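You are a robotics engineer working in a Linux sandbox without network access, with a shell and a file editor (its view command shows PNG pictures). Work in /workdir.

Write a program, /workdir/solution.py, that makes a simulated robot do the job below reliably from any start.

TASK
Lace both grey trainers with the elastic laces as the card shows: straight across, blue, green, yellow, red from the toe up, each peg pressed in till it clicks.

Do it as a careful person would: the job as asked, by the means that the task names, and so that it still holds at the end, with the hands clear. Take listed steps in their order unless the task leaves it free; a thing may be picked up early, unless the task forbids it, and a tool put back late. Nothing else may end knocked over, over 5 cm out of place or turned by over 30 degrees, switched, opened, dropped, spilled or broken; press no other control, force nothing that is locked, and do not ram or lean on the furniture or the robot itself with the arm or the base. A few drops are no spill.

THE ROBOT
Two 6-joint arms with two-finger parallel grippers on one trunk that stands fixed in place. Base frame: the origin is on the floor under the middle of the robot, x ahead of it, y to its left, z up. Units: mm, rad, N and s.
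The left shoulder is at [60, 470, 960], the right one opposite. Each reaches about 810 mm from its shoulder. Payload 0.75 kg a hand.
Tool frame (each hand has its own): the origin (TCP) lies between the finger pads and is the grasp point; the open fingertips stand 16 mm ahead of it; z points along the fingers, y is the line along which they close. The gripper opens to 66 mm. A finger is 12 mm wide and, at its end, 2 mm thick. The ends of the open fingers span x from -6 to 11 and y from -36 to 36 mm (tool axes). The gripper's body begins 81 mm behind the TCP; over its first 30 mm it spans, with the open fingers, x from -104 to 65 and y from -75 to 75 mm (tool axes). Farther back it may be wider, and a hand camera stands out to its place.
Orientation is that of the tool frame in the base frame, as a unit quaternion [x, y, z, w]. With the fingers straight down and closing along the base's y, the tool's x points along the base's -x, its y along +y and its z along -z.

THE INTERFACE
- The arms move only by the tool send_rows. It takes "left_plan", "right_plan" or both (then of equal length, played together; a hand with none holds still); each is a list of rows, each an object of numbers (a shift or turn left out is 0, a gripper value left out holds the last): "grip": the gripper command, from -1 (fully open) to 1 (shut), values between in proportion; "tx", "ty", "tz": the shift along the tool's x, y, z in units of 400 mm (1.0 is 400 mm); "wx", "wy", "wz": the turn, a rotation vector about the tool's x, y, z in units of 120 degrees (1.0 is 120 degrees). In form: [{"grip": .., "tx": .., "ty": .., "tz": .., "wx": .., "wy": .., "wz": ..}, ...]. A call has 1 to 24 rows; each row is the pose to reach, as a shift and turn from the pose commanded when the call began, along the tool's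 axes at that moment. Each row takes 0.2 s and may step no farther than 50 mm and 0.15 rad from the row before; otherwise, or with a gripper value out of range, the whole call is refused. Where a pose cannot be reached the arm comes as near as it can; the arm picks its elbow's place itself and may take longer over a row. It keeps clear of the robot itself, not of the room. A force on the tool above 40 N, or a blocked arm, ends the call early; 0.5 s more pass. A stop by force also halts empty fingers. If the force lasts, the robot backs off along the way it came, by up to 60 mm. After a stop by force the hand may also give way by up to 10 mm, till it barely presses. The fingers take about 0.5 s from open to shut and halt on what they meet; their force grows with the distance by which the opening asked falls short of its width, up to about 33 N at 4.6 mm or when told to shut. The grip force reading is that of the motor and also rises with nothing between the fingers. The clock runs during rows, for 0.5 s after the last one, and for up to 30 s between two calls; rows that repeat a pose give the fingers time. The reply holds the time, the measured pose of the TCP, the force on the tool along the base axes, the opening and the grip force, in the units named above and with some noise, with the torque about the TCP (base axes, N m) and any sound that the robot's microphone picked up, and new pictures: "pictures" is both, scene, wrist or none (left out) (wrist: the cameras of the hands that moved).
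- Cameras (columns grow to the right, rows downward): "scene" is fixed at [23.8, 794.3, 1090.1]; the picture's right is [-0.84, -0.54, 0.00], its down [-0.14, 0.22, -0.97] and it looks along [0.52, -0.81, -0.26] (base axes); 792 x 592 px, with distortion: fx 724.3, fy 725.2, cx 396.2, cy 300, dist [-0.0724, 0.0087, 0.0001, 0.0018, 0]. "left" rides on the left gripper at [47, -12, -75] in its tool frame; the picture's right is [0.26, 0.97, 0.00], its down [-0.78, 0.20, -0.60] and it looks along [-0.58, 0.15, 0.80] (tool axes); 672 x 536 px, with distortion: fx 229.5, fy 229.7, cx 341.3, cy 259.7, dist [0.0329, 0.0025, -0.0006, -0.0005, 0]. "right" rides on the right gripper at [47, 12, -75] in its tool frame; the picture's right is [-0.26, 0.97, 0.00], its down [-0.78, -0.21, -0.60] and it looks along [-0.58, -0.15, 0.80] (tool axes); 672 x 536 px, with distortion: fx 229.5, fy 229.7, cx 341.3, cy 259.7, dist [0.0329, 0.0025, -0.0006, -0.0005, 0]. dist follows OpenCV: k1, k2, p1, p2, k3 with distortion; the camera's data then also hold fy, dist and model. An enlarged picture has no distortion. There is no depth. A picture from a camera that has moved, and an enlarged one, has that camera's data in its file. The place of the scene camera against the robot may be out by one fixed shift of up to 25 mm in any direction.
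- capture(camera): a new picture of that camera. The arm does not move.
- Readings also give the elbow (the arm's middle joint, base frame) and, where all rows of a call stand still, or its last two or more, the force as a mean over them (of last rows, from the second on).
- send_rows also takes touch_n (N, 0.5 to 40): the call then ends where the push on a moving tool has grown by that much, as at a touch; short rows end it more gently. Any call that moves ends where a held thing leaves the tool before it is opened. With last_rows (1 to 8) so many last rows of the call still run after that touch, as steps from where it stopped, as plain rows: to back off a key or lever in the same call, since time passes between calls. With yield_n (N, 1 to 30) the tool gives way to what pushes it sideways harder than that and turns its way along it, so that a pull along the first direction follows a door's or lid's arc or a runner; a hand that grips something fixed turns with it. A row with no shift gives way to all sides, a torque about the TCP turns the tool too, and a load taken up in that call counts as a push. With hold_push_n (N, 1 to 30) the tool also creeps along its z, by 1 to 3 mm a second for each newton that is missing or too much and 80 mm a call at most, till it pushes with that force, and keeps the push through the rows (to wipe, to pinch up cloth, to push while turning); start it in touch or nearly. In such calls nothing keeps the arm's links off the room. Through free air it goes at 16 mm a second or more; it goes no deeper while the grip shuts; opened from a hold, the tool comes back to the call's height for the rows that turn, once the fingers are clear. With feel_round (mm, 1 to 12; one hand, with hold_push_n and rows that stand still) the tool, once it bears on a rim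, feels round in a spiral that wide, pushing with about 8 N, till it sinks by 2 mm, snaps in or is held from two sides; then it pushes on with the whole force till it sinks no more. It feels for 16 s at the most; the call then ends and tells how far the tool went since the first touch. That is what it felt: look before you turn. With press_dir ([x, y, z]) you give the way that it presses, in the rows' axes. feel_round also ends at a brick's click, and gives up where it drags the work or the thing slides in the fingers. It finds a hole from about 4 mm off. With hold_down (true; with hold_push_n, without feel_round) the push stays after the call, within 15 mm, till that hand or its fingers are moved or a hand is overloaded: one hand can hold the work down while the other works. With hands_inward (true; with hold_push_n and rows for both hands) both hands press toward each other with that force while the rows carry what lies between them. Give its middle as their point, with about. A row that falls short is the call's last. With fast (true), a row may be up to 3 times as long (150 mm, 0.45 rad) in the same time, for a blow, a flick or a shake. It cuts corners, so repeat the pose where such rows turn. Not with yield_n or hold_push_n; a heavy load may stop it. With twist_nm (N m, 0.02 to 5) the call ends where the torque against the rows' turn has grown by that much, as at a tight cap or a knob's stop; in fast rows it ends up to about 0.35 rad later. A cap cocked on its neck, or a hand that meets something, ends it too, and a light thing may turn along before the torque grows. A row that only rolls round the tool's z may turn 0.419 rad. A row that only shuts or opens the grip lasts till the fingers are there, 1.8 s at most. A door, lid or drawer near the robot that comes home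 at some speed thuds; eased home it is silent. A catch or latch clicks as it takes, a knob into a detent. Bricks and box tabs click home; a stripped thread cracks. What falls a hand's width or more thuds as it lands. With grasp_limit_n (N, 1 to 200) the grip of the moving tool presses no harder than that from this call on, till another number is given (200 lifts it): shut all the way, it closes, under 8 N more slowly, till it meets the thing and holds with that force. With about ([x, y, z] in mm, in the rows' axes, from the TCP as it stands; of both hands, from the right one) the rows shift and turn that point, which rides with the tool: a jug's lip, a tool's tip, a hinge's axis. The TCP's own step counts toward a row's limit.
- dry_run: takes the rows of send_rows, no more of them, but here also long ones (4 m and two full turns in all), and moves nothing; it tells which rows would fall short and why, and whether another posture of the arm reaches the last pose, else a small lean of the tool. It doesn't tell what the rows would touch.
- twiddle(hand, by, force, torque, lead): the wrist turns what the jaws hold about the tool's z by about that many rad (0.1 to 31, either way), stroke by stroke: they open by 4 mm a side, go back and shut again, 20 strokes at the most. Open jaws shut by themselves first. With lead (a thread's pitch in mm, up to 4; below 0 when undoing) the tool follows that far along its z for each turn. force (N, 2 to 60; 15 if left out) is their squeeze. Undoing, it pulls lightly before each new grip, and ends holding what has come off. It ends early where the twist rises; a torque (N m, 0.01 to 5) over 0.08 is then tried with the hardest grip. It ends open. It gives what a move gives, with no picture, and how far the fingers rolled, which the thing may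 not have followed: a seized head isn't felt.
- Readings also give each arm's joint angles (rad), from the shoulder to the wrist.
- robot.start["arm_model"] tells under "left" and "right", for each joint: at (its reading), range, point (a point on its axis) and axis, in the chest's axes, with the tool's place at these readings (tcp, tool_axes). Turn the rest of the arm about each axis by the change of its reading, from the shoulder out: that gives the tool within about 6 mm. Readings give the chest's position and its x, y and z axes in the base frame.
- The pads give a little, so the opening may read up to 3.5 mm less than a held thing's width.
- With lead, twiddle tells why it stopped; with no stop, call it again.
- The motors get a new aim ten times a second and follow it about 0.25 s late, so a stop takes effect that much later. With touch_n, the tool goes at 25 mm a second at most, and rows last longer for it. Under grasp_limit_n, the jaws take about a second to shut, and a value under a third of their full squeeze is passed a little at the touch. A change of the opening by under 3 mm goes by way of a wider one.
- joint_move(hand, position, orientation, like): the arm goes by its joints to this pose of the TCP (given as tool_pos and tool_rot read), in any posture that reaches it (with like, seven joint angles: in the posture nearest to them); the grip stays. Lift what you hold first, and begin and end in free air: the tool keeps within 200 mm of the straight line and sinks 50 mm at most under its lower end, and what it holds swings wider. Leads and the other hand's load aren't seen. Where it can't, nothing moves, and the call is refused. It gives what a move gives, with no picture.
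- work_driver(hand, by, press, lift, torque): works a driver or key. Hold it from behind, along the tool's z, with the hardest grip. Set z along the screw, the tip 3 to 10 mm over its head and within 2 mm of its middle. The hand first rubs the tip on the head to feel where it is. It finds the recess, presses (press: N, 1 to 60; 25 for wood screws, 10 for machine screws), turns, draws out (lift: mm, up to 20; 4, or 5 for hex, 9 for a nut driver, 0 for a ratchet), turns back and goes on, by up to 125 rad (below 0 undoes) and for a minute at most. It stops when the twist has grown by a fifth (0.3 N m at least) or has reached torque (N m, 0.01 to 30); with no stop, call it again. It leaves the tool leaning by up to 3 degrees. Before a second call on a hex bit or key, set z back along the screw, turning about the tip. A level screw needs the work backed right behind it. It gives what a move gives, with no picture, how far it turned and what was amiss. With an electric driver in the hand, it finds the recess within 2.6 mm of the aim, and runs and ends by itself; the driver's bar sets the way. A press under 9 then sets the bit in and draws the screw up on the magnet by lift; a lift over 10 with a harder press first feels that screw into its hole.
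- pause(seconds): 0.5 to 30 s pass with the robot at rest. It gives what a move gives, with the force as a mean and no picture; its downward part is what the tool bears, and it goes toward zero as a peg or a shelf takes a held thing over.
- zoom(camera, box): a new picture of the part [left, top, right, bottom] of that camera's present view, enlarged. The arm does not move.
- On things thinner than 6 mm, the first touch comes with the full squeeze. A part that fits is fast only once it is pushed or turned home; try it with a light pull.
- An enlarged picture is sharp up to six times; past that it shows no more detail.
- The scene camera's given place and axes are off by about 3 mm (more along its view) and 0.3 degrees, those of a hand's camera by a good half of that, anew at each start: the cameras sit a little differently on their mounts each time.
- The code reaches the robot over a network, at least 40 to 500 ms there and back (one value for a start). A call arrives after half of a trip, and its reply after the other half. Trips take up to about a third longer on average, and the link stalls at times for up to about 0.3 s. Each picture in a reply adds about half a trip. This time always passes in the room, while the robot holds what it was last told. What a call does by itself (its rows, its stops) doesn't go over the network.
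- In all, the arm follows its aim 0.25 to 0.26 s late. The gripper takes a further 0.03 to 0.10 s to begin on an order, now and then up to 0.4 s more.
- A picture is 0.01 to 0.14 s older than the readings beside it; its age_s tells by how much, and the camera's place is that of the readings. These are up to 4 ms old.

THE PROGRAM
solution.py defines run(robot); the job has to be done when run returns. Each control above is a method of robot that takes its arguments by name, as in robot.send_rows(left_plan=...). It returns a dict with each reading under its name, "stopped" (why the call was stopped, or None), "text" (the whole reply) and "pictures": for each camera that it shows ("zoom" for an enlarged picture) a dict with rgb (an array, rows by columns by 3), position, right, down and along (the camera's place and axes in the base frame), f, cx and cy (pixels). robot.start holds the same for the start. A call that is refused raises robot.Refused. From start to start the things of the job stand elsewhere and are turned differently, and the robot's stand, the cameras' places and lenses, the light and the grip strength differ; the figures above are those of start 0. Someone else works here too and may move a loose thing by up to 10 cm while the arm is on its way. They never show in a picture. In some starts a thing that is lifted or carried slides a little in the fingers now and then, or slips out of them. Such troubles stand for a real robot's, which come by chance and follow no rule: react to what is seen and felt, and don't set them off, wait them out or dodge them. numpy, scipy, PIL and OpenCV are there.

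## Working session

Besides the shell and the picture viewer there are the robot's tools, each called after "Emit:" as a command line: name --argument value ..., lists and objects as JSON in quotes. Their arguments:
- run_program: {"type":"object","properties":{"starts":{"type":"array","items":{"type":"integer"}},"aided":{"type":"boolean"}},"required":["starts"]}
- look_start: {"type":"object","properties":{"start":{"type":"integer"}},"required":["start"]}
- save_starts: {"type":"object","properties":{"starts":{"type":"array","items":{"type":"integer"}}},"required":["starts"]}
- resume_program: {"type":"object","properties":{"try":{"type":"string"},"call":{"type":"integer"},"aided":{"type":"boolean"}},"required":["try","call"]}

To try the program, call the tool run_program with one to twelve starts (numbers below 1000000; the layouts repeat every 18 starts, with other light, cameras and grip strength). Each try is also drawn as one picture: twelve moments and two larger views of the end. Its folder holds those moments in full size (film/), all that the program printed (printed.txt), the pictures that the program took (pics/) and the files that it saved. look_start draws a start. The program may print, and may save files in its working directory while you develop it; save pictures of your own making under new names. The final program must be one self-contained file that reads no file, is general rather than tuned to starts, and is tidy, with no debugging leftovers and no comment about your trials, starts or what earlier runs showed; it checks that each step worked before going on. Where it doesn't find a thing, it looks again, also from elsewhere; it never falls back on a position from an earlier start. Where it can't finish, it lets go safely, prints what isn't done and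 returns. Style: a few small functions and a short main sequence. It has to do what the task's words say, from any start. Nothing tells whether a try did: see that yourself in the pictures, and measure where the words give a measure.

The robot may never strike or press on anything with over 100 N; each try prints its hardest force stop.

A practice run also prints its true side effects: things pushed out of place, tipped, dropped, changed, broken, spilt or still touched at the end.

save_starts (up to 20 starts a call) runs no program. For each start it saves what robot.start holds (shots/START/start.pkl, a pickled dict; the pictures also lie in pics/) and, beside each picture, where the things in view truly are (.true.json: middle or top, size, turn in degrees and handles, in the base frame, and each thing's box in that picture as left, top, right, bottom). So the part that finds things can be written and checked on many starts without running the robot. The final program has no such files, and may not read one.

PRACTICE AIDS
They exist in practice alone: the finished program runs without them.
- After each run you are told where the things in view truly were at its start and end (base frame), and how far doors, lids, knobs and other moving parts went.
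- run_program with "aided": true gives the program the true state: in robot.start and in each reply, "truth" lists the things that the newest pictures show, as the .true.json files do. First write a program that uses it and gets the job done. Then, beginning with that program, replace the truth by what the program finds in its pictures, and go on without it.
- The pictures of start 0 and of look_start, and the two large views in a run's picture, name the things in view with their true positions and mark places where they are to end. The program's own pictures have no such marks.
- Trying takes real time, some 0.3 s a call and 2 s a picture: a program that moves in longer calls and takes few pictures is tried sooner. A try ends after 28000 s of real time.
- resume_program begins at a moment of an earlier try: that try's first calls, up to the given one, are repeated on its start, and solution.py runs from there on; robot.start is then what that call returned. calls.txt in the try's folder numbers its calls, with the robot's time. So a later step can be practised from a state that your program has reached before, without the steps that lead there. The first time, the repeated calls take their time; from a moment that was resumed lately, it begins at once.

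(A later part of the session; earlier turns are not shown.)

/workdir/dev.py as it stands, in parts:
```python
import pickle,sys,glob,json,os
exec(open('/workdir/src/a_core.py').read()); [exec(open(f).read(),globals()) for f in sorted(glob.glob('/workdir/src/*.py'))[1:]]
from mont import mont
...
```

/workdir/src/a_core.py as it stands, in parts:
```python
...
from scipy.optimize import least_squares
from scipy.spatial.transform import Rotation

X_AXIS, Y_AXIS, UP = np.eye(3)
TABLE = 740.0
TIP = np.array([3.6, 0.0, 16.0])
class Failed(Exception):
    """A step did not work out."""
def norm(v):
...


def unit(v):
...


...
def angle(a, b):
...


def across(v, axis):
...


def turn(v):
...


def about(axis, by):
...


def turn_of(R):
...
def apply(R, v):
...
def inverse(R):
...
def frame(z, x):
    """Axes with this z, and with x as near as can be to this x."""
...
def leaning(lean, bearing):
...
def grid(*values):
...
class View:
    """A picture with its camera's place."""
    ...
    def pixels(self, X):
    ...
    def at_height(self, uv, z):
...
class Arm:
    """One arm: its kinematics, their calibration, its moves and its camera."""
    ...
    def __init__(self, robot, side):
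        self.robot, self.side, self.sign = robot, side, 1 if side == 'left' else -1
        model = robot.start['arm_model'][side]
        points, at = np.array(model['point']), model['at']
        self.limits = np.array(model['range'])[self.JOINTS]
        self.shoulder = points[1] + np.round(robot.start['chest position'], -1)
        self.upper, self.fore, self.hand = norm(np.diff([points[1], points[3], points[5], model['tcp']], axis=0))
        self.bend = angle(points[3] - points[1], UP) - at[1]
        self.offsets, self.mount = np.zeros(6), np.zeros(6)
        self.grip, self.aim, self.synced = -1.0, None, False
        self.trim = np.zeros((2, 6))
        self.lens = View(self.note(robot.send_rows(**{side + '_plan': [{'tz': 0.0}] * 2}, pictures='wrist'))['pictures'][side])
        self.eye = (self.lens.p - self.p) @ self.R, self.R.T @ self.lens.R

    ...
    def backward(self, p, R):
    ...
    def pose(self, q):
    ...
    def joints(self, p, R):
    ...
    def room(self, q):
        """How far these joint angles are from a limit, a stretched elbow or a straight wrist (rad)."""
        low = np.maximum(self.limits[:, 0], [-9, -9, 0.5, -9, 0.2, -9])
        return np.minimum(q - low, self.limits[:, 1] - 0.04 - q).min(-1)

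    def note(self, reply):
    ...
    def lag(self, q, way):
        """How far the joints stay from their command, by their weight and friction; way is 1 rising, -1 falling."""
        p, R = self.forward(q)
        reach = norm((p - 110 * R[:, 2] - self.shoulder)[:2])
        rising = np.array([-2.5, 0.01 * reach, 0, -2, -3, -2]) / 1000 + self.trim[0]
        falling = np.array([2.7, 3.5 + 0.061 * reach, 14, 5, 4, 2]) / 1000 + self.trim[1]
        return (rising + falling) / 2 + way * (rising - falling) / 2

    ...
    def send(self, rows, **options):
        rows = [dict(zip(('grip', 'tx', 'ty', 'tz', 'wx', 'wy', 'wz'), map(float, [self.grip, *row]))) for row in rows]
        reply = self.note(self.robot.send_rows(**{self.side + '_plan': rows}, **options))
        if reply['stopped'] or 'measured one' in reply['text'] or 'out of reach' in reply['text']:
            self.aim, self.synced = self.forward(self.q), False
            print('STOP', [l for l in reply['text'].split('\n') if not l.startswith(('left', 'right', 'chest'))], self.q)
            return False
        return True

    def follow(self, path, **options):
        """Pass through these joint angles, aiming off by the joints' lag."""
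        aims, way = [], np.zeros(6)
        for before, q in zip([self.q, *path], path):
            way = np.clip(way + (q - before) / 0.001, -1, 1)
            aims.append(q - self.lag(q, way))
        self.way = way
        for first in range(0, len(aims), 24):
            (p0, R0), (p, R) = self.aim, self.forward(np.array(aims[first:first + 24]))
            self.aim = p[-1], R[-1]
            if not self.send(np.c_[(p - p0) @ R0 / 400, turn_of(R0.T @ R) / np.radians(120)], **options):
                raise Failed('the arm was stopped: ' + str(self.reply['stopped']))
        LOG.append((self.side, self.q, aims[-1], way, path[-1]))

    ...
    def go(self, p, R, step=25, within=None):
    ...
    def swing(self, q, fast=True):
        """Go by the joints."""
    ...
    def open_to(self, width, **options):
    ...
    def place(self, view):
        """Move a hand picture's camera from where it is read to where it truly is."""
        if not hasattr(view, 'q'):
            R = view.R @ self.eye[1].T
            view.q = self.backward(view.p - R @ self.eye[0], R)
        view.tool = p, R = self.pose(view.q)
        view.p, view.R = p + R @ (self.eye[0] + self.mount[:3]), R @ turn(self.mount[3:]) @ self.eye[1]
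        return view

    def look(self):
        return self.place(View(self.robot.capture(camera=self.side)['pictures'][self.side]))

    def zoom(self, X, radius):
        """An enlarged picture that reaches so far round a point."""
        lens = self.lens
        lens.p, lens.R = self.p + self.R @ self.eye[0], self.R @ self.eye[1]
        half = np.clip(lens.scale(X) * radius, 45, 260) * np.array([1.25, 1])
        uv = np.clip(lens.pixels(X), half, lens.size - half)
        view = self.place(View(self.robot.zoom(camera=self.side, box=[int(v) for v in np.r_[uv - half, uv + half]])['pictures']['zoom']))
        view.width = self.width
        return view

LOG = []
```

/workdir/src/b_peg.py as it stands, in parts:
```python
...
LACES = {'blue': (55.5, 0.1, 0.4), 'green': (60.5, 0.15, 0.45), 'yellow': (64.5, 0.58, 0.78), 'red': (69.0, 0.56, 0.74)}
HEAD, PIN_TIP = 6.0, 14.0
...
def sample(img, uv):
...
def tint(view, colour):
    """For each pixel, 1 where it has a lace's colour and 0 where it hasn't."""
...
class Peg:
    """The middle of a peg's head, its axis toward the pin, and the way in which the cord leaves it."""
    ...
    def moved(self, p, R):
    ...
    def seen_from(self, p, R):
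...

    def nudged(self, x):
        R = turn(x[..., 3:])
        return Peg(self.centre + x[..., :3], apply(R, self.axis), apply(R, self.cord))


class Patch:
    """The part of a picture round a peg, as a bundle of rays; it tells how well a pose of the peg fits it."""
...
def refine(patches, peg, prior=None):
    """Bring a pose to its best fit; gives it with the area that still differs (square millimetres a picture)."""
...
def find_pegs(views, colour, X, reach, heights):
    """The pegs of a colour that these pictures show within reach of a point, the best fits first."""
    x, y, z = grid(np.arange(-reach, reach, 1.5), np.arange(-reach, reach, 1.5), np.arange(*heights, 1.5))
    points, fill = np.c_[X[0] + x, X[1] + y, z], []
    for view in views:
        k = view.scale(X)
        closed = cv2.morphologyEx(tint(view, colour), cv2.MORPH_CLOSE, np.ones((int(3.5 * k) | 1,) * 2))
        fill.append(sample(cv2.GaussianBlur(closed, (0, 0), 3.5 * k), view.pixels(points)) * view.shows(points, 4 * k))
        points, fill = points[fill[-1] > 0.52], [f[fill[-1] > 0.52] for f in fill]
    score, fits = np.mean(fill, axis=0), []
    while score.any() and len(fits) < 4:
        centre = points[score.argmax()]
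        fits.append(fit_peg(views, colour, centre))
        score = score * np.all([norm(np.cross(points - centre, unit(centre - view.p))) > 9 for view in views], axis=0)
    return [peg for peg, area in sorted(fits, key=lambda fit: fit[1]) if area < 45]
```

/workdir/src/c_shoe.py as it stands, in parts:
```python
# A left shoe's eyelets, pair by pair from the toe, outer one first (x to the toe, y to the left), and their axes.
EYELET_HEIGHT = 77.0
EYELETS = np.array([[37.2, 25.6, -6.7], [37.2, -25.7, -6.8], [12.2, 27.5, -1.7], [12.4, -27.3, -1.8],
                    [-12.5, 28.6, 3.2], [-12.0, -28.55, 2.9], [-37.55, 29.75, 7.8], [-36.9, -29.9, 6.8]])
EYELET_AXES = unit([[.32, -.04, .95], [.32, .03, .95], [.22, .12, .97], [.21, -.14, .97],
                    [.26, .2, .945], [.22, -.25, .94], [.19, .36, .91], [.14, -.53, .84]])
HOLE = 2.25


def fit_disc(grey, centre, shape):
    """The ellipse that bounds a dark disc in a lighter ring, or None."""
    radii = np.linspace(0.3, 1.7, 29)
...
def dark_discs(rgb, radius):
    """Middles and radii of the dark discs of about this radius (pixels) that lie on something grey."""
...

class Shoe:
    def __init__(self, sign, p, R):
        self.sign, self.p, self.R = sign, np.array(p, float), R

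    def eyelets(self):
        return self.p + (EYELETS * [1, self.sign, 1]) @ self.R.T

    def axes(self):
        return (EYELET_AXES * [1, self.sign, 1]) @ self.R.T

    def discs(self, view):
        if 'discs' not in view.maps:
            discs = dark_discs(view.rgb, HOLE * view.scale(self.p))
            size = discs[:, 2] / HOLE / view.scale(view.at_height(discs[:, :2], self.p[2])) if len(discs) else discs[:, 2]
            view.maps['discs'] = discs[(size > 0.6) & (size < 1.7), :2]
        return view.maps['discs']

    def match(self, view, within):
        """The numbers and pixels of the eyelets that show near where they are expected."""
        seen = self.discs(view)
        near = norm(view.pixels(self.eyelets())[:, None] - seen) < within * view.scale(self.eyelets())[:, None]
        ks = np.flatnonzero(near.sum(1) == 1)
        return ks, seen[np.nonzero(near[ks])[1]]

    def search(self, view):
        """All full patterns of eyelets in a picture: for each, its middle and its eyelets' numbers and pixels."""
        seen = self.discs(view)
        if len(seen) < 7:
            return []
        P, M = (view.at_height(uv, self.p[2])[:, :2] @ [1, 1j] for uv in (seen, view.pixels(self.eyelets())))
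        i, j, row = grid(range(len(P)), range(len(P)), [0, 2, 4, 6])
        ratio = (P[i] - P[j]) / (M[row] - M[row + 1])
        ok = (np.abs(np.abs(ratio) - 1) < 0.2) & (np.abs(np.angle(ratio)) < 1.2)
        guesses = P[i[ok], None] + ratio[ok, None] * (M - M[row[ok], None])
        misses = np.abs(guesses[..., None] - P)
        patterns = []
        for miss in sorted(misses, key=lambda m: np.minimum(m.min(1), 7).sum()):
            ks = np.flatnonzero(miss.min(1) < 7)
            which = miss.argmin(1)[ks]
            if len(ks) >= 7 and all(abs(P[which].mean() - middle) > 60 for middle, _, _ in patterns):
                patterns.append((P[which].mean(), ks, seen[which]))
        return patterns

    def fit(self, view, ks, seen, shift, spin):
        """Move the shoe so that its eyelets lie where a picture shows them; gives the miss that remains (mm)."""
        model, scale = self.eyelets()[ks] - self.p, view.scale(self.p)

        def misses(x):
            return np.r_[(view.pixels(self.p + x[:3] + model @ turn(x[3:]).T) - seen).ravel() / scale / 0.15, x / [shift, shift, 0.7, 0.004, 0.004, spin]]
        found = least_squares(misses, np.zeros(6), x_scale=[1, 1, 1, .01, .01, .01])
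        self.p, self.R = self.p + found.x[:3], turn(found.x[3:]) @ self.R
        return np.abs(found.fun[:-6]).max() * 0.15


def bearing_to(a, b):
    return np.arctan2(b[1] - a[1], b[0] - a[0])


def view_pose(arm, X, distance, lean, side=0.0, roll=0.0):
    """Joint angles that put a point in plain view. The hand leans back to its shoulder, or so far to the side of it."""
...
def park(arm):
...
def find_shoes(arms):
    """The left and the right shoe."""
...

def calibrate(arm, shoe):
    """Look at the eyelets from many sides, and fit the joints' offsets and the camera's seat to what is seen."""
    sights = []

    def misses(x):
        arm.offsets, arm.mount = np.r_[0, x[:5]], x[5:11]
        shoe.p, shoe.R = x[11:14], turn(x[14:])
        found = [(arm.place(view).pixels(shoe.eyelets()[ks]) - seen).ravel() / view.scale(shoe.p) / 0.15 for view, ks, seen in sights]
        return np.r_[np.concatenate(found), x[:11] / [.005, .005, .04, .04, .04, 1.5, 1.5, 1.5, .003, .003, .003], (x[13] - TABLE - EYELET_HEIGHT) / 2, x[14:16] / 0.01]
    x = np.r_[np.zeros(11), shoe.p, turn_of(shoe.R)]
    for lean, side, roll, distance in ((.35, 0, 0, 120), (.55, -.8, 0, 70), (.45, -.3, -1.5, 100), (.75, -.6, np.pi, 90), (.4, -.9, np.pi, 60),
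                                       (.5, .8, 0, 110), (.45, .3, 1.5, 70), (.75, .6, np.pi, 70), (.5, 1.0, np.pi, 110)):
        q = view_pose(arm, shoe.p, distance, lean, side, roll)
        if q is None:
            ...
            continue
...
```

View /workdir/v/a.png

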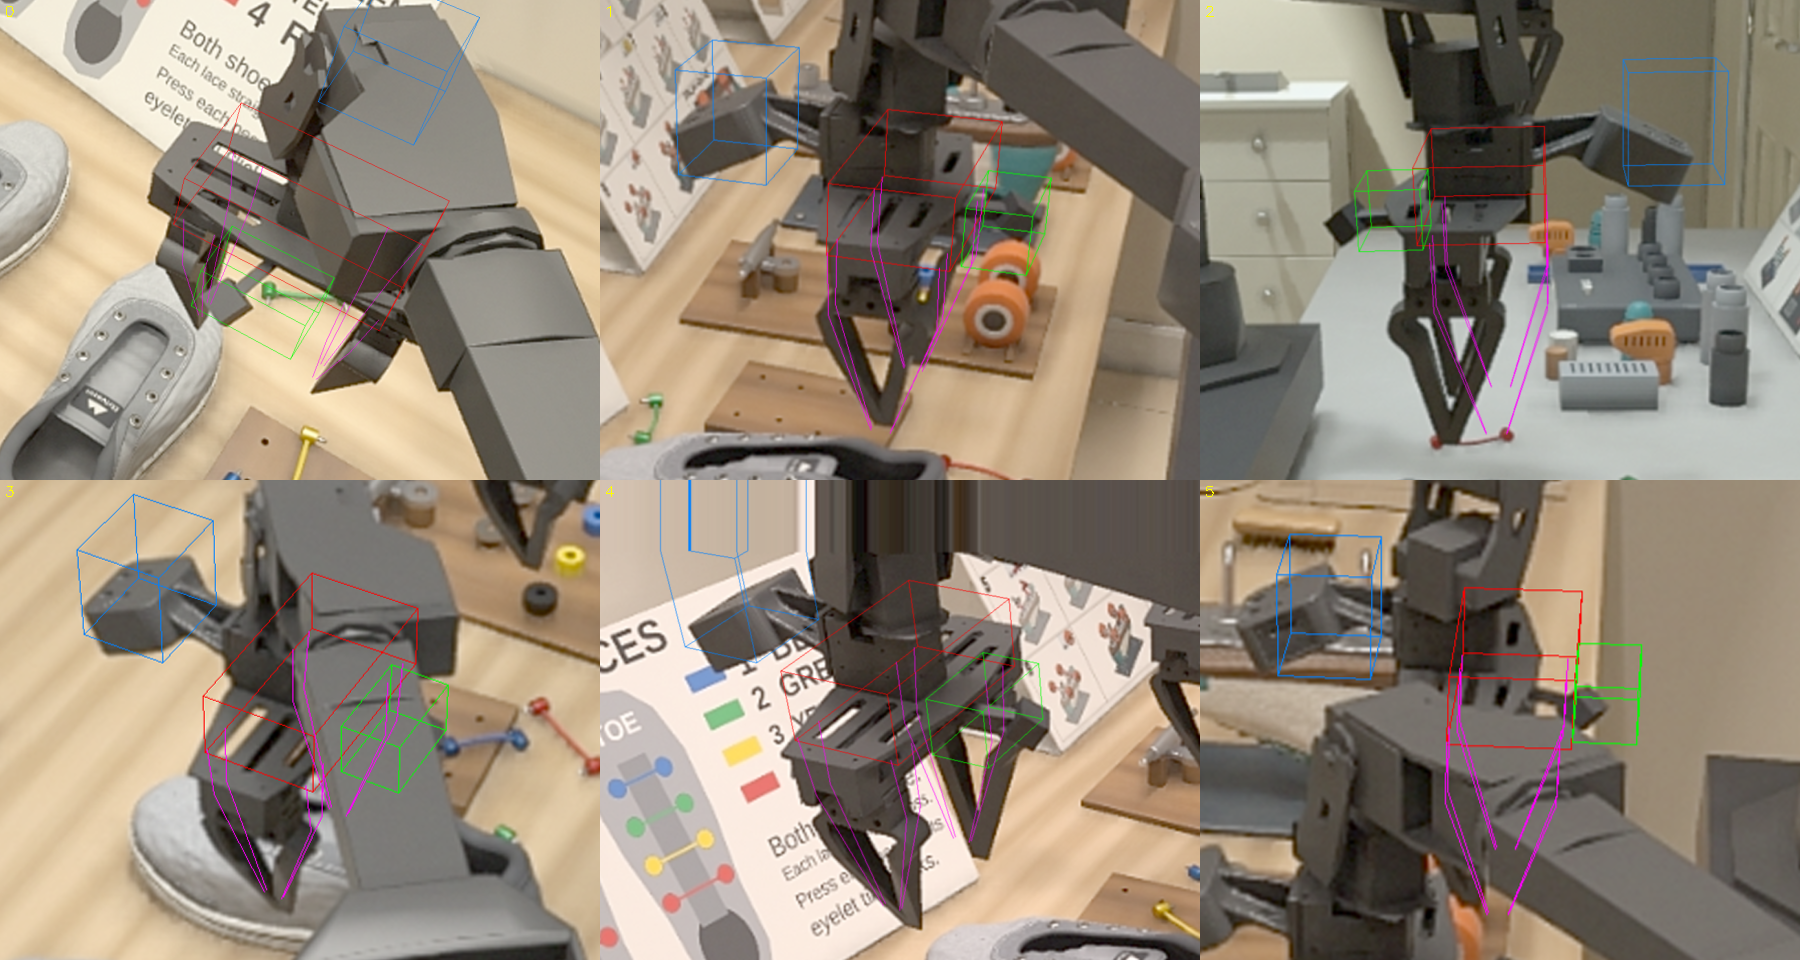

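```bash
cd /workdir; python3 - <<'E'
s=open('src/a_core.py').read()
s=s.replace("from scipy.spatial.transform import Rotation","from scipy.spatial import cKDTree\nfrom scipy.spatial.transform import Rotation")
s=s.replace('''        low = np.maximum(self.limits[:, 0], [-9, -9, 0.5, -9, 0.2, -9])
        return np.minimum(q - low, self.limits[:, 1] - 0.04 - q).min(-1)
''','''        low, high = np.maximum(self.limits[:, 0], [-9, -9, 0.5, -9, 0.2, -9]), np.minimum(self.limits[:, 1] - 0.04, [9, 9, 2.55, 9, 9, 9])
        return np.minimum(q - low, high - q).min(-1)

    def raised(self, q, height):
        """The posture with the fingertips at least this high, and as much nearer or farther as the reach asks for."""
        p, R = self.pose(q)
        if p[2] >= height:
            return q
        p[2] = height
        w = p - self.hand * R[:, 2] - self.shoulder
        span = np.sqrt(np.maximum(np.array([300, 592]) ** 2 - w[2] ** 2, 150 ** 2))
        p[:2] += unit(w[:2]) * (np.clip(norm(w[:2]), *span) - norm(w[:2]))
        return np.clip(np.unwrap([q, self.joints(p, R)], axis=0)[1], self.limits[:, 0] + 0.04, self.limits[:, 1] - 0.04)
''')
s=s.replace('''        self.trim = np.zeros((2, 6))
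''','').replace(" / 1000 + self.trim[0]"," / 1000").replace(" / 1000 + self.trim[1]"," / 1000")
s=s.replace('''            print('STOP', [l for l in reply['text'].split('\\n') if not l.startswith(('left', 'right', 'chest'))], self.q)
''','''            say('STOP', stop_text(reply), self.q)  #dbg
''')
s=s.replace("        self.way = way\n","").replace("        LOG.append((self.side, self.q, aims[-1], way, path[-1]))","        LOG.append((self.side, self.q, aims[-1], way, path[-1], len(path)))  #dbg")
s=s.replace("\nLOG = []\n","")
s=s.replace("        view.tool = p, R = self.pose(view.q)\n","        view.tool = p, R = self.pose(view.q)\n")
s=s.replace('''            view.q = self.backward(view.p - R @ self.eye[0], R)
''','''            view.q, view.width = self.backward(view.p - R @ self.eye[0], R), self.width
''')
s=s.replace('''        view = self.place(View(self.robot.zoom(camera=self.side, box=[int(v) for v in np.r_[uv - half, uv + half]])['pictures']['zoom']))
        view.width = self.width
        return view
''','''        return self.place(View(self.robot.zoom(camera=self.side, box=[int(v) for v in np.r_[uv - half, uv + half]])['pictures']['zoom']))
''')
s=s.replace('''    def look(self):
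        return self.place(View(self.robot.capture(camera=self.side)['pictures'][self.side]))

''','')
open('src/a_core.py','w').write(s.rstrip()+'\n')

s=open('src/b_peg.py').read()
s=s.replace('''    def nudged(self, x):''','''    def __getitem__(self, i):
        return Peg(self.centre[i], self.axis[i], self.cord[i])

    def axes(self):
        return frame(self.axis, self.cord)

    def nudged(self, x):''')
s=s.replace("np.arange(-reach, reach, 1.5), np.arange(-reach, reach, 1.5), np.arange(*heights, 1.5)","np.arange(-reach, reach, 2.0), np.arange(-reach, reach, 2.0), np.arange(*heights, 2.0)")
s=s.replace("    score, fits = np.mean(fill, axis=0), []\n    while score.any() and len(fits) < 4:","    score, fits = np.mean(fill, axis=0), []\n    while score.any() and len(fits) < 3:")
s+='''

def track_peg(view, colour, peg):
    """A peg's pose in a single new picture, and the area that doesn't fit. Its depth is taken as known."""
    ray = unit(peg.centre - view.p)

    def near(tried):
        return np.c_[2 * (tried.centre - peg.centre) @ ray, 15 * (tried.axis - peg.axis), 5 * (tried.cord - peg.cord)]
    rough = refine([Patch(view, colour, peg.centre, 1.2)], peg, near)[0]
    return refine([Patch(view, colour, rough.centre, 0.5)], rough, near)


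def held_peg(view, colour, guess):
    """The pose of a gripped peg in the tool's axes, and the area that doesn't fit."""
    def gripped(tried):
        held = tried.seen_from(*view.tool)
        return np.c_[4 * held.centre[:, 1], 40 * held.axis[:, 1], 0.3 * (held.centre - guess.centre), 2 * (held.axis - guess.axis), 3 * (held.cord - guess.cord)]
    patch = Patch(view, colour, guess.moved(*view.tool).centre, 0.8)
    fits = [refine([patch], guess.nudged(np.array([shift, 0, 0, 0, pitch, 0])).moved(*view.tool), gripped) for shift in (-3, 0, 3) for pitch in (-0.35, 0, 0.35)]
    peg = min(fits, key=lambda fit: fit[1])[0]
    peg, area = refine([Patch(view, colour, peg.centre, 0.35)], peg, gripped)
    return peg.seen_from(*view.tool), area
'''
open('src/b_peg.py','w').write(s)

s=open('src/c_shoe.py').read()
s=s.replace("EYELET_HEIGHT = 77.0","EYELET_HEIGHT = 78.6")
s=s.replace("HOLE = 2.25\n","""HOLE = 2.25
# Cross-sections of a shoe from heel to toe: place, half width, and height against the middle of the eyelets.
SECTIONS = np.array([[-156, 0, 5], [-148, 24, 12], [-130, 36, 10], [-100, 42, 8], [-60, 44, 11], [-37, 45, 7.3], [37, 53, -7],
                     [60, 53, -14], [90, 47, -20], [108, 36, -27], [126, 0, -45]])
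""")
a=s.index("class Shoe:"); b=s.index("def bearing_to")
s=s[:a]+'''class Shoe:
    def __init__(self, sign, p, R):
        self.sign, self.p, self.R, self.clicked = sign, np.array(p, float), R, set()

    def eyelets(self):
        return self.p + (EYELETS * [1, self.sign, 1]) @ self.R.T

    def axes(self):
        return (EYELET_AXES * [1, self.sign, 1]) @ self.R.T

    def seat(self, k):
        """The pose of a peg that is home in an eyelet."""
        eyelets, axis = self.eyelets(), self.axes()[k]
        return Peg(eyelets[k] + HEAD * axis, -axis, across(eyelets[k ^ 1] - eyelets[k], axis))

    def above(self, X, margin=0.0):
        """How far points are above the shoe, grown sideways by a margin."""
        x, y, z = np.moveaxis((X - self.p) @ self.R, -1, 0)
        tongue = (np.abs(y) + margin < 16) & (np.abs(x + 5) < 50)
        x, y = x - np.clip(x, -margin, margin), np.maximum(np.abs(y) - margin, 0)
        half, top = (np.interp(x, SECTIONS[:, 0], SECTIONS[:, k]) for k in (1, 2))
        return z + EYELET_HEIGHT + 8 * tongue - (top + EYELET_HEIGHT) * np.maximum(1 - ((y + 0.01) / (half + 0.001)) ** 6, 0) ** 0.2

    def discs(self, view):
        if 'discs' not in view.maps:
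            discs = dark_discs(view.rgb, HOLE * view.scale(self.p))
            size = discs[:, 2] / HOLE / view.scale(view.at_height(discs[:, :2], self.p[2])) if len(discs) else discs[:, 2]
            view.maps['discs'] = discs[(size > 0.6) & (size < 1.7), :2]
        return view.maps['discs']

    def match(self, view, within):
        """The numbers and pixels of the eyelets that show near where they are expected."""
        seen = self.discs(view)
        near = norm(view.pixels(self.eyelets())[:, None] - seen) < within * view.scale(self.eyelets())[:, None]
        ks = np.flatnonzero(near.sum(1) == 1)
        return ks, seen[np.nonzero(near[ks])[1]]

    def search(self, view):
        """All full patterns of eyelets in a picture: for each, its middle and its eyelets' numbers and pixels."""
        seen = self.discs(view)
        if len(seen) < 7:
            return []
        P, M = (view.at_height(uv, self.p[2])[:, :2] @ [1, 1j] for uv in (seen, view.pixels(self.eyelets())))
        i, j, row = grid(range(len(P)), range(len(P)), [0, 2, 4, 6])
        ratio = (P[i] - P[j]) / (M[row] - M[row + 1])
        ok = (np.abs(np.abs(ratio) - 1) < 0.2) & (np.abs(np.angle(ratio)) < 1.2)
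        guesses = P[i[ok], None] + ratio[ok, None] * (M - M[row[ok], None])
        misses = np.abs(guesses[..., None] - P)
        patterns = []
        for miss in sorted(misses, key=lambda m: np.minimum(m.min(1), 7).sum()):
            ks = np.flatnonzero(miss.min(1) < 7)
            which = miss.argmin(1)[ks]
            if len(ks) >= 7 and all(abs(P[which].mean() - middle) > 60 for middle, _, _ in patterns):
                patterns.append((P[which].mean(), ks, seen[which]))
        return patterns

    def fit(self, view, ks, seen, shift, spin):
        """Slide and turn the shoe on the table so that its eyelets lie where a picture shows them."""
        model, scale = self.eyelets()[ks] - self.p, view.scale(self.p)

        def misses(x):
            found = view.pixels(self.p + [*x[:2], 0] + model @ about(UP, x[2]).T) - seen
            return np.r_[found.ravel() / scale / 0.25, x / [shift, shift, spin]]
        x = least_squares(misses, np.zeros(3), x_scale=[1, 1, 0.01], loss='soft_l1', f_scale=3).x
        self.p, self.R = self.p + [*x[:2], 0], about(UP, x[2]) @ self.R
        say('  shoe', ks, x[:2], np.degrees(x[2]).round(1), np.abs(misses(x)[:-3]).max(initial=0).round(1) / 4, level=2)  #dbg

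    def follow(self, view):
        """Keep up with small shifts of the shoe."""
        self.fit(view, *self.match(view, 7), 3, 0.015)


'''+s[b:]
a=s.index("def calibrate")
s=s[:a]+'''def fit_arm(arm, shoe, sights):
    """Fit the joints' offsets, the camera's seat and the shoe's pose to pictures of the eyelets; gives each picture's miss (mm)."""
    def misses(x):
        arm.offsets, arm.mount, shoe.p, shoe.R = np.r_[0, x[:5]], x[5:11], x[11:14], turn(x[14:])
        return [(arm.place(view).pixels(shoe.eyelets()[ks]) - seen).ravel() / view.scale(shoe.p) for view, ks, seen in sights]

    def weighed(x):
        usual = np.r_[x[:11], x[13] - TABLE - EYELET_HEIGHT, x[14:16]] / [.006, .006, .04, .04, .04, 1.5, 1.5, 1.5, .003, .003, .003, 0.2, .01, .01]
        return np.r_[np.concatenate(misses(x)) / 0.15, usual]
    x = np.r_[arm.offsets[1:], arm.mount, shoe.p, turn_of(shoe.R)]
    left = misses(least_squares(weighed, x, x_scale='jac', loss='soft_l1', f_scale=2, max_nfev=15).x)
    arm.note(arm.reply)
    return np.array([np.sqrt(np.mean(miss ** 2)) for miss in left])


def calibrate(arm, shoe):
    """Look at the eyelets from many sides, to learn where the hand truly is."""
    sights = []
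    for lean, side, roll, distance in ((.35, 0, 0, 120), (.4, -.6, 0, 90), (.45, -.3, -1.5, 100), (.6, -.5, np.pi, 100), (.4, -.9, np.pi, 60),
                                       (.5, .8, 0, 110), (.45, .3, 1.5, 70), (.75, .6, np.pi, 70), (.5, 1.0, np.pi, 110), (.7, -.5, np.pi, 45)):
        q = view_pose(arm, shoe.p, distance, lean, side, roll)
        if q is None:
            continue
        arm.swing(q)
        view = arm.zoom(shoe.p, 65)
        found = [pattern[1:] for pattern in shoe.search(view) if abs(pattern[0] - shoe.p[:2] @ [1, 1j]) < 70]
        ks, seen = found[0] if found else shoe.match(view, 5 if len(sights) >= 4 else 0)
        if len(ks) >= 4:
            sights.append((view, ks, seen))
            misses = fit_arm(arm, shoe, sights)
    while len(sights) >= 5 and misses.max() > 0.45:
        sights.pop(misses.argmax())
        misses = fit_arm(arm, shoe, sights)
    say('calibrated', arm.side, len(sights), misses.max().round(2), shoe.p)  #dbg
    if len(sights) < 5:
        raise Failed('the eyelets of the %s shoe were not seen well enough' % arm.side)
'''
open('src/c_shoe.py','w').write(s)
E
cat > src/d_bench.py <<'E'


BOARD = np.array([75.0, 55.0, 12.0])
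OPENING = 21.0


def hand_points(width):
    """Points on the outside of the hand at an opening, in the tool's axes."""
    back, edge, face, finger = grid([0, 2.5, 5, 8, 12, 17, 24, 33, 45, 58], [-1, 0, 1], [0, 1], [-1, 1])
    fingers = np.c_[TIP[0] + edge * (5 + 0.36 * back), finger * (width / 2 + face * (2 + 0.27 * back)), TIP[2] - back]
    body = [grid([-22, 22], [-width / 2 - 32, width / 2 + 32], [-46]), grid([-30, 0, 30], [-75, -38, 0, 38, 75], [-81]),
            grid([48, 66], [-22, 22], [-70]), grid([-104, -70], [-24, 24], [-100]), grid([-100], [-24, 24], [-135]),
            grid([-45, 45], [-45, 45], [-150, -215])]
    return np.vstack([fingers] + [np.transpose(part) for part in body])


class Bench:
    """One arm with its shoe, and what it knows of the room round them."""

    def __init__(self, arm, shoe, shoes):
        self.arm, self.shoe, self.shoes = arm, shoe, shoes
        self.board, self.loose, self.clutter = None, {}, np.zeros((0, 3))
        self.middle = (shoes[0].p + shoes[1].p) / 2
        self.focus = shoe.p

    def beside_shoe(self, x, y):
        return np.stack(np.broadcast_arrays(self.shoe.p[0] + x, self.shoe.p[1] + self.arm.sign * y, TABLE), -1)

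    def on_board(self, X, margin=0.0):
        if self.board is None:
            return np.zeros(X.shape[:-1], bool)
        return np.max(np.abs((X - self.board[0]) @ self.board[1])[..., :2] - BOARD[:2], axis=-1) < margin

    def above(self, X, margin=0.0):
        """How far points are above the table, the board and the shoes."""
        return np.min([X[..., 2] - TABLE - BOARD[2] * self.on_board(X, margin + 2)] + [shoe.above(X, margin) for shoe in self.shoes], axis=0)

    def unknown(self, X):
        """How high things may stand: the card behind the toes and other work to the sides, beyond the lace in hand."""
        ahead, aside = np.abs(X - self.middle)[..., 1], np.abs(self.focus - self.middle)[1]
        card = np.clip(2.6 * (X[..., 0] - max(self.middle[0] + 150, self.focus[0] + 25)), 0, 215)
        return np.maximum(card, np.clip(1.3 * (ahead - max(385, aside + 25)), 0, 140))

    def crowding(self, p, R, width=OPENING, margin=0.0):
        """By how much the hand at these poses comes too near to something (mm)."""
        points = hand_points(width)
        need = margin + 0.07 * (TIP[2] - points[:, 2])
        X = p[..., None, :] + points @ inverse(R)
        short = np.maximum(need - np.minimum(self.above(X, need), X[..., 2] - TABLE - self.unknown(X)), 0).max(-1)
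        if len(self.clutter) and not margin:
            gaps = cKDTree(self.clutter).query(X[..., :84, :], distance_upper_bound=3)[0]
            short = short + np.minimum(np.maximum(2.5 - gaps, 0).sum(-1) / 4, 3)
        return short

    def travel(self, goal, hanging=0):
        """Go to a posture by a way that is high enough, also for a lace that hangs so far down."""
        arm = self.arm
        for height in TABLE + np.array([0, 70, 110, 150, 190, 230, 270]):
            first, last = arm.raised(arm.q, height), arm.raised(goal, height)
            p, R = arm.pose(np.linspace(first, last, 25))
            if self.crowding(p, R, arm.width, 18).max() == 0 and self.above(p + R @ TIP, 25).min() > hanging:
                break
        for q, fast in ((first, False), (last, not hanging), (goal, False)):
            if np.abs(q - arm.q).max() > 0.02 or q is goal and last is not goal:
                arm.swing(q, fast)

    def views_of(self, X, distance, radius, count):
        """Pictures of a point from different sides, none of them from behind a shoe."""
        arm, views = self.arm, []
        lean, side, roll = grid(np.arange(0.02, 0.9, 0.12), np.arange(-2.0, 2.1, 0.4) + np.random.uniform(-0.2, 0.2), [-0.8, 0, 0.8])
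        R = frame(-leaning(lean, bearing_to(X, arm.shoulder) + side), leaning(np.pi / 2, bearing_to(X, arm.shoulder) + roll))
        p = X - R @ [15 - 0.12 * (distance - 100), 0, distance]
        q, eyes = arm.joints(p, R), p + R @ arm.eye[0]
        rays = unit(eyes - X)
        blocked = (self.above(X + np.arange(25, 130, 10)[:, None, None] * rays) < 6).any(0)
        cost = 100 * (arm.room(q) < 0.1) + 10 * self.crowding(p, R, 66, 18) + 10 * blocked + 2 * angle(rays, UP) + np.random.uniform(0, 0.2, len(q))
        for _ in range(count):
            i = np.argmin(cost + 0.3 * np.abs(q - arm.q).max(1))
            if cost[i] >= 100:
                raise Failed('a place cannot be looked at')
            self.travel(q[i])
            views.append(arm.zoom(X, radius))
            cost = cost + 25 * np.maximum(0.6 - angle(rays, rays[i]), 0)
        return views

    def find_board(self, view):
        """The board beside the shoe is a rectangle that is redder than the table."""
        x, y = np.meshgrid(np.arange(-160, 141, 2.0), np.arange(30, 290, 2.0) , indexing='ij')
        X = self.beside_shoe(x, y) + BOARD[2] * UP
        rgb = sample(view.rgb, view.pixels(X)) + 5.0
        red = np.log(rgb[..., 0] / rgb[..., 1])
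        red, best = np.clip((red - np.median(red)) / 0.08, 0, 1).astype(np.float32), 0.4
        for yaw in np.radians(np.arange(-20, 21, 2)):
            out = np.max(np.abs((X[:101, :91] - X[50, 45]) @ about(UP, yaw))[..., :2] - BOARD[:2], axis=-1)
            rim = ((out < 0) & (out > -10)) * 1.0 - ((out > 0) & (out < 10))
            score = cv2.filter2D(red, -1, 2 * rim / np.abs(rim).sum())
            if score.max() > best:
                best, self.board = score.max(), (X.reshape(-1, 3)[score.argmax()], about(UP, yaw))
        say('board', best, self.board and self.board[0] - self.shoe.p, level=2)  #dbg

    def landed(self, view, uv):
        """Where the rays of these pixels come to the height of a lace that lies on something."""
        X = view.p + np.arange(60, 700, 2.0)[:, None, None] * view.rays(uv)
        return X[(self.above(X) < 6).argmax(0), np.arange(len(uv))]

    def sightings(self, view, colour):
        """Patches of a colour that may be a loose lace, the likeliest first, each as a few points."""
        mask = cv2.morphologyEx((tint(view, colour) > 0.3).astype(np.uint8), cv2.MORPH_CLOSE, np.ones((9, 9)))
        _, labels, stats, _ = cv2.connectedComponentsWithStats(mask)
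        other, found = self.shoes[self.shoe is self.shoes[0]], []
        for i in np.flatnonzero(stats[1:, 4] > 25)[:40] + 1:
            uv = np.argwhere(labels == i)[:, ::-1]
            X = self.landed(view, uv[::len(uv) // 40 + 1])
            middle, length = (X.min(0) + X.max(0)) / 2, norm(X[:, None] - X).max()
            area, (ahead, aside, _) = len(uv) / view.scale(middle) ** 2, middle - self.shoe.p
            if 60 < area < 1100 and -270 < ahead < 235 and -200 < self.arm.sign * aside < 480 and other.above(middle) > 0.1 + middle[2] - TABLE - 30:
                found.append((abs(length - LACES[colour][0] - 12) + 40 * (self.arm.sign * aside < -40), X))
        return [X for _, X in sorted(found, key=lambda f: f[0])]

    def survey(self):
        """Look over the table, part by part; yields the pictures."""
        for x, y in ((-10, 160), (-20, 300), (120, 170), (-130, 170), (-30, 75), (-40, -85), (0, 0), (130, 320), (-140, 320), (150, -40), (-190, -40)):
            self.focus = X = self.beside_shoe(x, y)
            self.arm.open_to(66)
            try:
                yield self.views_of(X, 230, 170, 1)[0]
            except Failed:
                continue

    def inspect(self, colour, X):
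        """The pegs of a colour that lie round a point; other laces near them are noted."""
        self.focus = X
        self.arm.open_to(66)
        views = self.views_of(X, 105, 62, 2)
        on_shoe = min(norm(X - shoe.p) for shoe in self.shoes) < 170
        if norm(X - self.shoe.p) < 70:
            for view in views:
                self.shoe.follow(view)
        pegs = find_pegs(views, colour, X, 64, (TABLE, TABLE + (115 if on_shoe else 42)))
        points = np.vstack([np.zeros((0, 3))] + [peg.centre + np.transpose(grid(*[np.arange(-30, 31, 2)] * 2, np.arange(-10, 11, 2))) for peg in pegs])
        filled = [np.all([sample(tint(view, other), view.pixels(points)) > 0.5 for view in views], axis=0) for other in LACES if other != colour and pegs]
        self.clutter = points[np.any(filled, axis=0) & (self.above(points) > 0)] if pegs else points
        say(' see', colour, [describe(self, peg) for peg in pegs], len(self.clutter))  #dbg
        return pegs

    def find_lace(self, colour):
        """The pegs of this side's lace of a colour: where it was last seen, or else wherever it is now."""
        def places():
            if colour in self.loose:
                yield self.loose[colour]
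            for view in self.survey():
                yield from self.sightings(view, colour)[:2]
        for X in places():
            pegs = self.inspect(colour, (X.min(0) + X.max(0)) / 2)
            if len(pegs) == 1:
                pegs = self.inspect(colour, pegs[0].centre + 20 * pegs[0].cord * [1, 1, 0])
            if pegs:
                self.loose[colour] = np.linspace(pegs[0].centre, pegs[:2][-1].centre, 8)
                return pegs[:2]
        raise Failed('the lace was not found')

    def look_round(self):
        """Note where the board and the laces lie."""
        for count, view in enumerate(self.survey()):
            if self.board is None:
                self.find_board(view)
            for colour in LACES:
                for X in self.sightings(view, colour)[:1]:
                    if colour not in self.loose and abs(norm(X[:, None] - X).max() - LACES[colour][0] - 12) < 18:
                        self.loose[colour] = X
            if len(self.loose) == len(LACES) or count == 4:
                break
        say('survey', count, {c: (X.mean(0) - self.shoe.p)[:2].round() for c, X in self.loose.items()}, level=2)  #dbg
E
cat > src/e_plan.py <<'E'


def strain(arm, p, R):
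    """A cost for poses near or past the limits of the reach."""
    room = arm.room(arm.joints(p, R))
    return np.where(room < 0, 1000, 8 * np.maximum(0.15 - room, 0))


def pose_cost(bench, p, R, width=OPENING):
    cost = strain(bench.arm, p, R)
    cost[cost < 100] += 1.5 * bench.crowding(p[cost < 100], R[cost < 100], width)
    return cost


def gripping(peg, roll, slant, flip):
    """Tool poses that pinch a peg's head: roll round its axis from the cord, slant from its axis, and the camera's side."""
    axes = peg.axes() @ about(UP, roll) @ about(Y_AXIS, slant)
    R = axes @ about(UP, np.pi * flip)
    return peg.centre + 2.2 * R[..., 2] - 0.8 * peg.axis * np.asarray(slant < 1.7)[..., None] - R @ TIP, R


def grips(bench, peg, tried):
    """The usable grips on a peg: their poses, the peg's poses in the hand, and their costs."""
    roll, slant, flip = grid(np.radians(np.arange(-180, 180, 10)), np.radians(np.arange(5, 180, 10)), [0, 1])
    p, R = gripping(peg, roll, slant, flip)
    cost = np.interp(np.degrees(np.abs(roll)), [0, 50, 90, 110, 140, 160, 180], [0, 0, 1.2, 6, 6, 0.5, 0.3])
    cost = cost + pose_cost(bench, p, R) + strain(bench.arm, p - 25 * R[..., 2], R)
    for centre, before in tried:
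        cost += 3 * (norm(centre - peg.centre) < 8) * np.maximum(1 - norm(turn_of(before.T @ R)), 0)
    pushed = np.where(np.abs(roll) < 2, np.clip(roll, -1.05, 1.05) - roll, 0)
    cords = apply(about(peg.axis, -pushed), peg.cord)
    held = Peg(peg.centre, peg.axis, cords).seen_from(p, R)
    keep = np.argsort(cost)[:min((cost < 12).sum(), 200)]
    return p[keep], R[keep], held[keep], cost[keep]


def carrying(held, goal):
    """The tool pose that brings a held peg to a goal."""
    R = goal.axes() @ inverse(held.axes())
    return goal.centre - apply(R, held.centre), R


def best_of(bench, held, goals, costs, width):
    """For each held peg, the cheapest of some goals: the costs and the goals' numbers."""
    p, R = carrying(held[:, None], goals)
    costs = np.broadcast_to(costs, p.shape[:2]) + strain(bench.arm, p + 25 * UP, R)
    total = np.full(costs.shape, 1000.0)
    total[costs < 50] = costs[costs < 50] + pose_cost(bench, p[costs < 50], R[costs < 50], width)
    return total.min(1), total.argmin(1)


def seatings(bench, held, k):
    """For each held peg, the cost of pressing it into an eyelet, and the pose in which that is best done."""
    seat = bench.shoe.seat(k)
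    spin, tilt = grid(np.radians(np.arange(-60, 61, 10)), [0, 1, 2, 3, 4])
    tilts = 0.2 * np.array([[0, 0, 0], [1, 0, 0], [-1, 0, 0], [0, 1, 0], [0, -1, 0]])[tilt] @ seat.axes().T
    R = turn(tilts) @ about(seat.axis, spin)
    goals = Peg(seat.centre + HEAD * (seat.axis - R @ seat.axis), R @ seat.axis, R @ seat.cord)
    slant = angle(held.axis, UP)
    awkward = 2.0 * (held.axis[:, 0] > 0.3) + np.interp(np.degrees(slant), [0, 50, 75, 95, 110], [0, 0, 1, 4, 100])
    cost, best = best_of(bench, held, goals, awkward[:, None] + (spin / 0.5) ** 2 + 2.5 * (tilt > 0), 15)
    return cost, goals[best]


def table_lies(bench, colour):
    """Poses in which a peg may be laid down beside the shoe so that it is easy to grip for lacing, and their costs."""
    x, y, bearing, hand = grid([-150, -110, -45, -10, 25, 100], [120, 150, 180, 210, 250], np.radians(np.arange(0, 360, 30)), [-1, 1])
    axis, cord = leaning(np.pi / 2, bearing), leaning(np.pi / 2, bearing + hand * np.pi / 2)
    middle = bench.beside_shoe(x, y)
    reach = middle[:, None] + np.array([-42, 0, 42, 0, 0])[:, None] * cord[:, None] + np.array([0, 0, 0, -20, 20])[:, None] * axis[:, None]
    on = bench.on_board(reach, -4).all(1)
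    lies = Peg(middle - 30 * cord + (HEAD + 1.5 + BOARD[2] * on[:, None]) * UP, axis, cord)
    others = np.vstack([bench.shoe.p] + [X for other, X in bench.loose.items() if other != colour])
    cost = 20 * (~on & bench.on_board(reach, 8).any(1)) + np.maximum(30 - cKDTree(others[:, :2]).query(reach[..., :2])[0].min(1), 0) / 2
    wanted = hand == -bench.arm.sign
    taken = Peg(lies.centre + 60 * cord * ~wanted[:, None], axis, np.where(wanted[:, None], cord, -cord))
    p, R = gripping(taken, np.pi / 2 * bench.arm.sign, np.radians(50), 0)
    cost = cost + 1.0 * ~wanted + 2 * pose_cost(bench, p, R) + 2 * strain(bench.arm, p - 50 * R[..., 2], R) + norm(middle - bench.beside_shoe(-20, 150)) / 200
    keep = np.argsort(cost)[:60]
    return lies[keep], cost[keep]


def flap_lies(bench, k):
    """Poses in which a peg may be laid down on the shoe next to its eyelet, best with the pin toward the heel, and their costs."""
    seat = bench.shoe.seat(k)
    pitch, spin, roll = grid(np.radians(np.arange(10, 121, 15)), [-0.6, -0.3, 0, 0.3, 0.6], [-0.8, -0.4, 0, 0.4, 0.8])
    R = about(UP, spin) @ about(bench.shoe.R[:, 1], pitch) @ about(seat.axis, roll)
    centre = seat.centre + np.outer(np.interp(pitch, [0, 1.0, 1.6], [10, 4, 2.5]), UP) + 2 * seat.cord
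    return Peg(centre, R @ seat.axis, R @ seat.cord), (np.abs(pitch - 1.1) + np.abs(spin) + 0.6 * np.abs(roll)) * 3


def layings(bench, held, colour, k):
    """For each held peg, the cost of laying it down for a better grip, and the pose in which that is best done."""
    goals, costs = flap_lies(bench, k) if k ^ 1 in bench.shoe.clicked else table_lies(bench, colour)
    cost, best = best_of(bench, held, goals, costs, OPENING)
    return cost, goals[best]


def choose(bench, colour, pegs, k, tried):
    """Which peg to take and by which pose; how it then sits in the hand; and whether it can go straight to its eyelet."""
    options = [(peg, *grips(bench, peg, tried)) for peg in pegs]
    plans = []
    for direct, handicap in ((True, 0), (False, 5)):
        for peg, p, R, held, cost in options:
            if len(cost):
                total = cost + (seatings(bench, held, k) if direct else layings(bench, held, colour, k))[0]
                i = total.argmin()
                plans.append((total[i] + handicap, peg, (p[i], R[i]), held[i], direct))
                say('  plan', direct, cost[i].round(1), total[i].round(1), describe_grip(bench, peg, R[i]), level=2)  #dbg
        if plans and min(plan[0] for plan in plans) < 5:
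            break
    if not plans or min(plan[0] for plan in plans) > 40:
        raise Failed('no grip on the lace can be reached')
    return min(plans, key=lambda plan: plan[0])[1:]
E
cat > src/f_act.py <<'E'


def pick(bench, colour, peg, p, R):
    """Pinch a peg's head, after a last look at it, and lift it a little."""
    arm = bench.arm
    back = max(b for b in (25, 32, 40) if b == 25 or arm.room(arm.joints(p - b * R[:, 2], R)) > 0)
    arm.open_to(OPENING)
    bench.travel(arm.joints(p - back * R[:, 2], R))
    seen, area = track_peg(arm.zoom(peg.centre, 22), colour, peg)
    say('  track', seen.centre - peg.centre, round(area), level=2)  #dbg
    if area > 45 or norm(seen.centre - peg.centre) > 6:
        raise Failed('the lace has moved')
    p = p + seen.centre - peg.centre
    arm.go(p - 12 * R[:, 2], R, 12, within=1.0)
    arm.go(p, R, 3)
    say('  at', (arm.p + arm.R @ TIP - p - R @ TIP) @ R, level=2)  #dbg
    arm.open_to(0)
    say('  width', arm.width, level=2)  #dbg
    if not 8.5 < arm.width < 13:
        raise Failed('the grip missed the peg')
    arm.go(p + 12 * UP, R, 6)


def check_hold(bench, colour, held):
    """See how the peg sits in the hand."""
    arm = bench.arm
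    view = arm.zoom(arm.p + arm.R @ (held.centre + [4, 0, 8]), 36)
    seen, area = held_peg(view, colour, held)
    say('  held', seen.centre, np.degrees([np.arctan2(-seen.axis[0], seen.axis[2]), np.arctan2(-held.axis[0], held.axis[2]), angle(seen.cord, held.cord)]).round(), round(area), arm.width, level=2)  #dbg
    KEEP[-1]['held'] = seen.centre, seen.axis, seen.cord  #dbg
    if arm.width < 8.5 or area > 40:
        raise Failed('the peg has slipped')
    return seen, view


def bring(bench, held, goal, clear, trailing):
    """Carry a held peg to so far above a goal. A trailing peg is set down first, where the cord is to point."""
    arm = bench.arm
    p, R = carrying(held, goal)
    if trailing is not None:
        way = [p + along * trailing + (clear + up) * UP for along, up in ((42, 55), (34, 32), (22, 14), (9, 3))]
        bench.travel(arm.raised(arm.joints(way[0] - 30 * UP, R), way[0][2]), hanging=62)
        for point in way[1:]:
            arm.swing(arm.raised(arm.joints(point - 5 * UP, R), point[2]), False)
    arm.swing(arm.joints(p + clear * UP, R), False)


def let_go(bench):
    arm = bench.arm
    arm.follow([arm.q])
    arm.open_to(OPENING - 2)
    arm.swing(arm.raised(arm.q, arm.p[2] + 30), False)


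def lay_down(bench, colour, held, k):
    """Put the held peg down where it can be gripped better."""
    fixed = k ^ 1 in bench.shoe.clicked
    held = check_hold(bench, colour, held)[0]
    cost, goals = layings(bench, held[None], colour, k)
    goal = goals[0]
    say(' lay', cost.round(1), describe(bench, goal))  #dbg
    if cost[0] < 100:
        bring(bench, held, goal, 6, None if fixed else goal.cord)
        bench.arm.go(*carrying(held, goal), 3)
        if not fixed:
            bench.loose[colour] = np.linspace(goal.centre, goal.centre + 60 * goal.cord, 8)
    let_go(bench)


def press_in(bench, colour, held, k):
    """Press the held peg into an eyelet till it clicks; gives None, or else how the peg now sits in the hand."""
    arm, shoe = bench.arm, bench.shoe
    first = k ^ 1 not in shoe.clicked
    goal = seatings(bench, held[None], k)[1][0]
    bring(bench, held, goal, 17, unit(shoe.seat(k).cord * [1, 1, 0]) if first else None)
    bench.loose[colour] = shoe.eyelets()[[k, k ^ 1]]
    for force in (15, 20, 25):
        held, view = check_hold(bench, colour, held)
        shoe.follow(view)
        cost, goals = seatings(bench, held[None], k)
        if cost[0] > 15:
            break
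        (p, R), up = carrying(held, goals[0]), -goals[0].axis
        arm.go(p + 15 * up, R, 6)
        arm.go(p + 10.5 * up, R, 2, within=0.8)
        start = held.moved(arm.p, arm.R)  #dbg
        arm.send(np.zeros((10, 6)), hold_push_n=force, feel_round=4, press_dir=[float(v) for v in held.axis])
        say(' press', k, cost.round(1), 'spin/tilt', np.degrees([angle(goals[0].cord, shoe.seat(k).cord), angle(goals[0].axis, shoe.seat(k).axis)]).round(), 'from', start.seen_from(shoe.seat(k).centre, shoe.seat(k).axes()).centre, 'to', held.moved(arm.p, arm.R).seen_from(shoe.seat(k).centre, shoe.seat(k).axes()).centre, arm.reply.get('heard'), str(arm.reply['stopped'])[:24], arm.width)  #dbg
        if 'snap' in str(arm.reply.get('heard')):
            shoe.clicked.add(k)
            let_go(bench)
            return None
        arm.follow([arm.q])
        arm.go(p + 17 * up, R, 4)
    return held


def lace(bench, row, colour):
    """Bring both pegs of a lace home in a pair of eyelets, the inner one first; gives whether they are."""
    shoe, tried = bench.shoe, []
    for _ in range(ATTEMPTS):
        try:
            pegs = bench.find_lace(colour)
            seats = {k: [peg for peg in pegs if norm(peg.centre - shoe.seat(k).centre) < 3] for k in (2 * row + 1, 2 * row)}
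            shoe.clicked -= {k for k in seats if not seats[k] and len(pegs) == 2}
            if shoe.clicked >= set(seats):
                return True
            k = next(k for k in seats if k not in shoe.clicked)
            free = [peg for peg in pegs if not (k ^ 1 in shoe.clicked and peg in seats[k ^ 1])]
            peg, (p, R), held, direct = choose(bench, colour, free, k, tried)
            say(' take', k, direct, describe_grip(bench, peg, R))  #dbg
            tried.append((peg.centre, R))
            pick(bench, colour, peg, p, R)
            held = press_in(bench, colour, held, k) if direct else held
            if held is not None:
                lay_down(bench, colour, held, k)
        except Failed as trouble:
            say(' FAILED', trouble)  #dbg
            let_go(bench)
    return False


ATTEMPTS = 6
E
cat > exp_common.py <<'E'

import pickle, time, sys, traceback
np.set_printoptions(suppress=True, linewidth=200, precision=1)
KEEP, LOG, LINES, CLOCK, LEVEL = [], [], [], [0.0], [1]
def say(*a, level=1):
    line = '%.0f #%d ' % (CLOCK[0], len(KEEP)) + ' '.join(str(x) for x in a)
    LINES.append(line)
    if level <= LEVEL[0]: print(line)
def stop_text(reply):
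    keys = tuple(k + ':' for k in reply)
    return [l[:150] for l in reply['text'].split('\n') if not l.startswith(keys) or l.startswith('stopped')]
def describe(bench, peg):
    q = peg.seen_from(bench.shoe.p, bench.shoe.R); s = [1, bench.arm.sign, 1]
    return '(%.0f %.0f %.0f|%.1f %.1f %.1f|%.1f %.1f %.1f)' % (*(q.centre * s), *(q.axis * s), *(q.cord * s))
def describe_grip(bench, peg, R):
    z = peg.axes().T @ R[:, 2]
    return 'roll %.0f slant %.0f flip %d lean %.0f' % (np.degrees(np.arctan2(z[1], z[0])), np.degrees(np.arccos(z[2])), R[:, 0] @ peg.axis > 0, np.degrees(angle(-R[:, 2], UP)))
def keeping(f):
    def g(self, *a, **k):
        v = f(self, *a, **k)
        fr = sys._getframe(1); names = []
        while fr and len(names) < 3: names.append(fr.f_code.co_name); fr = fr.f_back
        KEEP.append(dict(by=names, side=self.side, p=v.p, R=v.R, tool=v.tool, q=v.q, armq=self.q, width=self.width, args=a, time=self.reply['time_s']))
        return v
    return g
Arm.zoom = keeping(Arm.zoom)
def noting(f):
    def g(self, reply):
        CLOCK[0] = max(CLOCK[0], reply['time_s']); return f(self, reply)
    return g
Arm.note = noting(Arm.note)
def dump(**more):
    pickle.dump(dict(views=KEEP, moves=LOG, **more), open('log.pkl', 'wb')); open('log.txt', 'w').write('\n'.join(LINES) + '\n')
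E
cat > exp.py <<'E'
def run(robot):
    t0 = time.process_time(); out = {}; LEVEL[0] = 0
    arms = [Arm(robot, s) for s in ('left', 'right')]
    for A in arms: park(A)
    try:
        shoes = find_shoes(arms)
        for A, shoe in zip(arms, shoes):
            calibrate(A, shoe); bench = Bench(A, shoe, shoes)
            out[A.side] = dict(offsets=A.offsets, mount=A.mount, p=shoe.p, R=shoe.R, eye=A.eye)
            bench.look_round()
            for row, colour in list(enumerate(LACES))[:2]:
                say('LACE', A.side, colour, lace(bench, row, colour), level=0)
            bench.travel(A.raised(A.q, 960)); park(A)
    except Exception:
        say(traceback.format_exc()[-600:], level=0)
    finally:
        dump(out=out); print('cpu', round(time.process_time() - t0))
E
cat mk.sh; sh mk.sh; python3 -c "import ast;ast.parse(open('/workdir/solution.py').read())"
```

```text
cat src/*.py exp_common.py exp.py > solution.py
```

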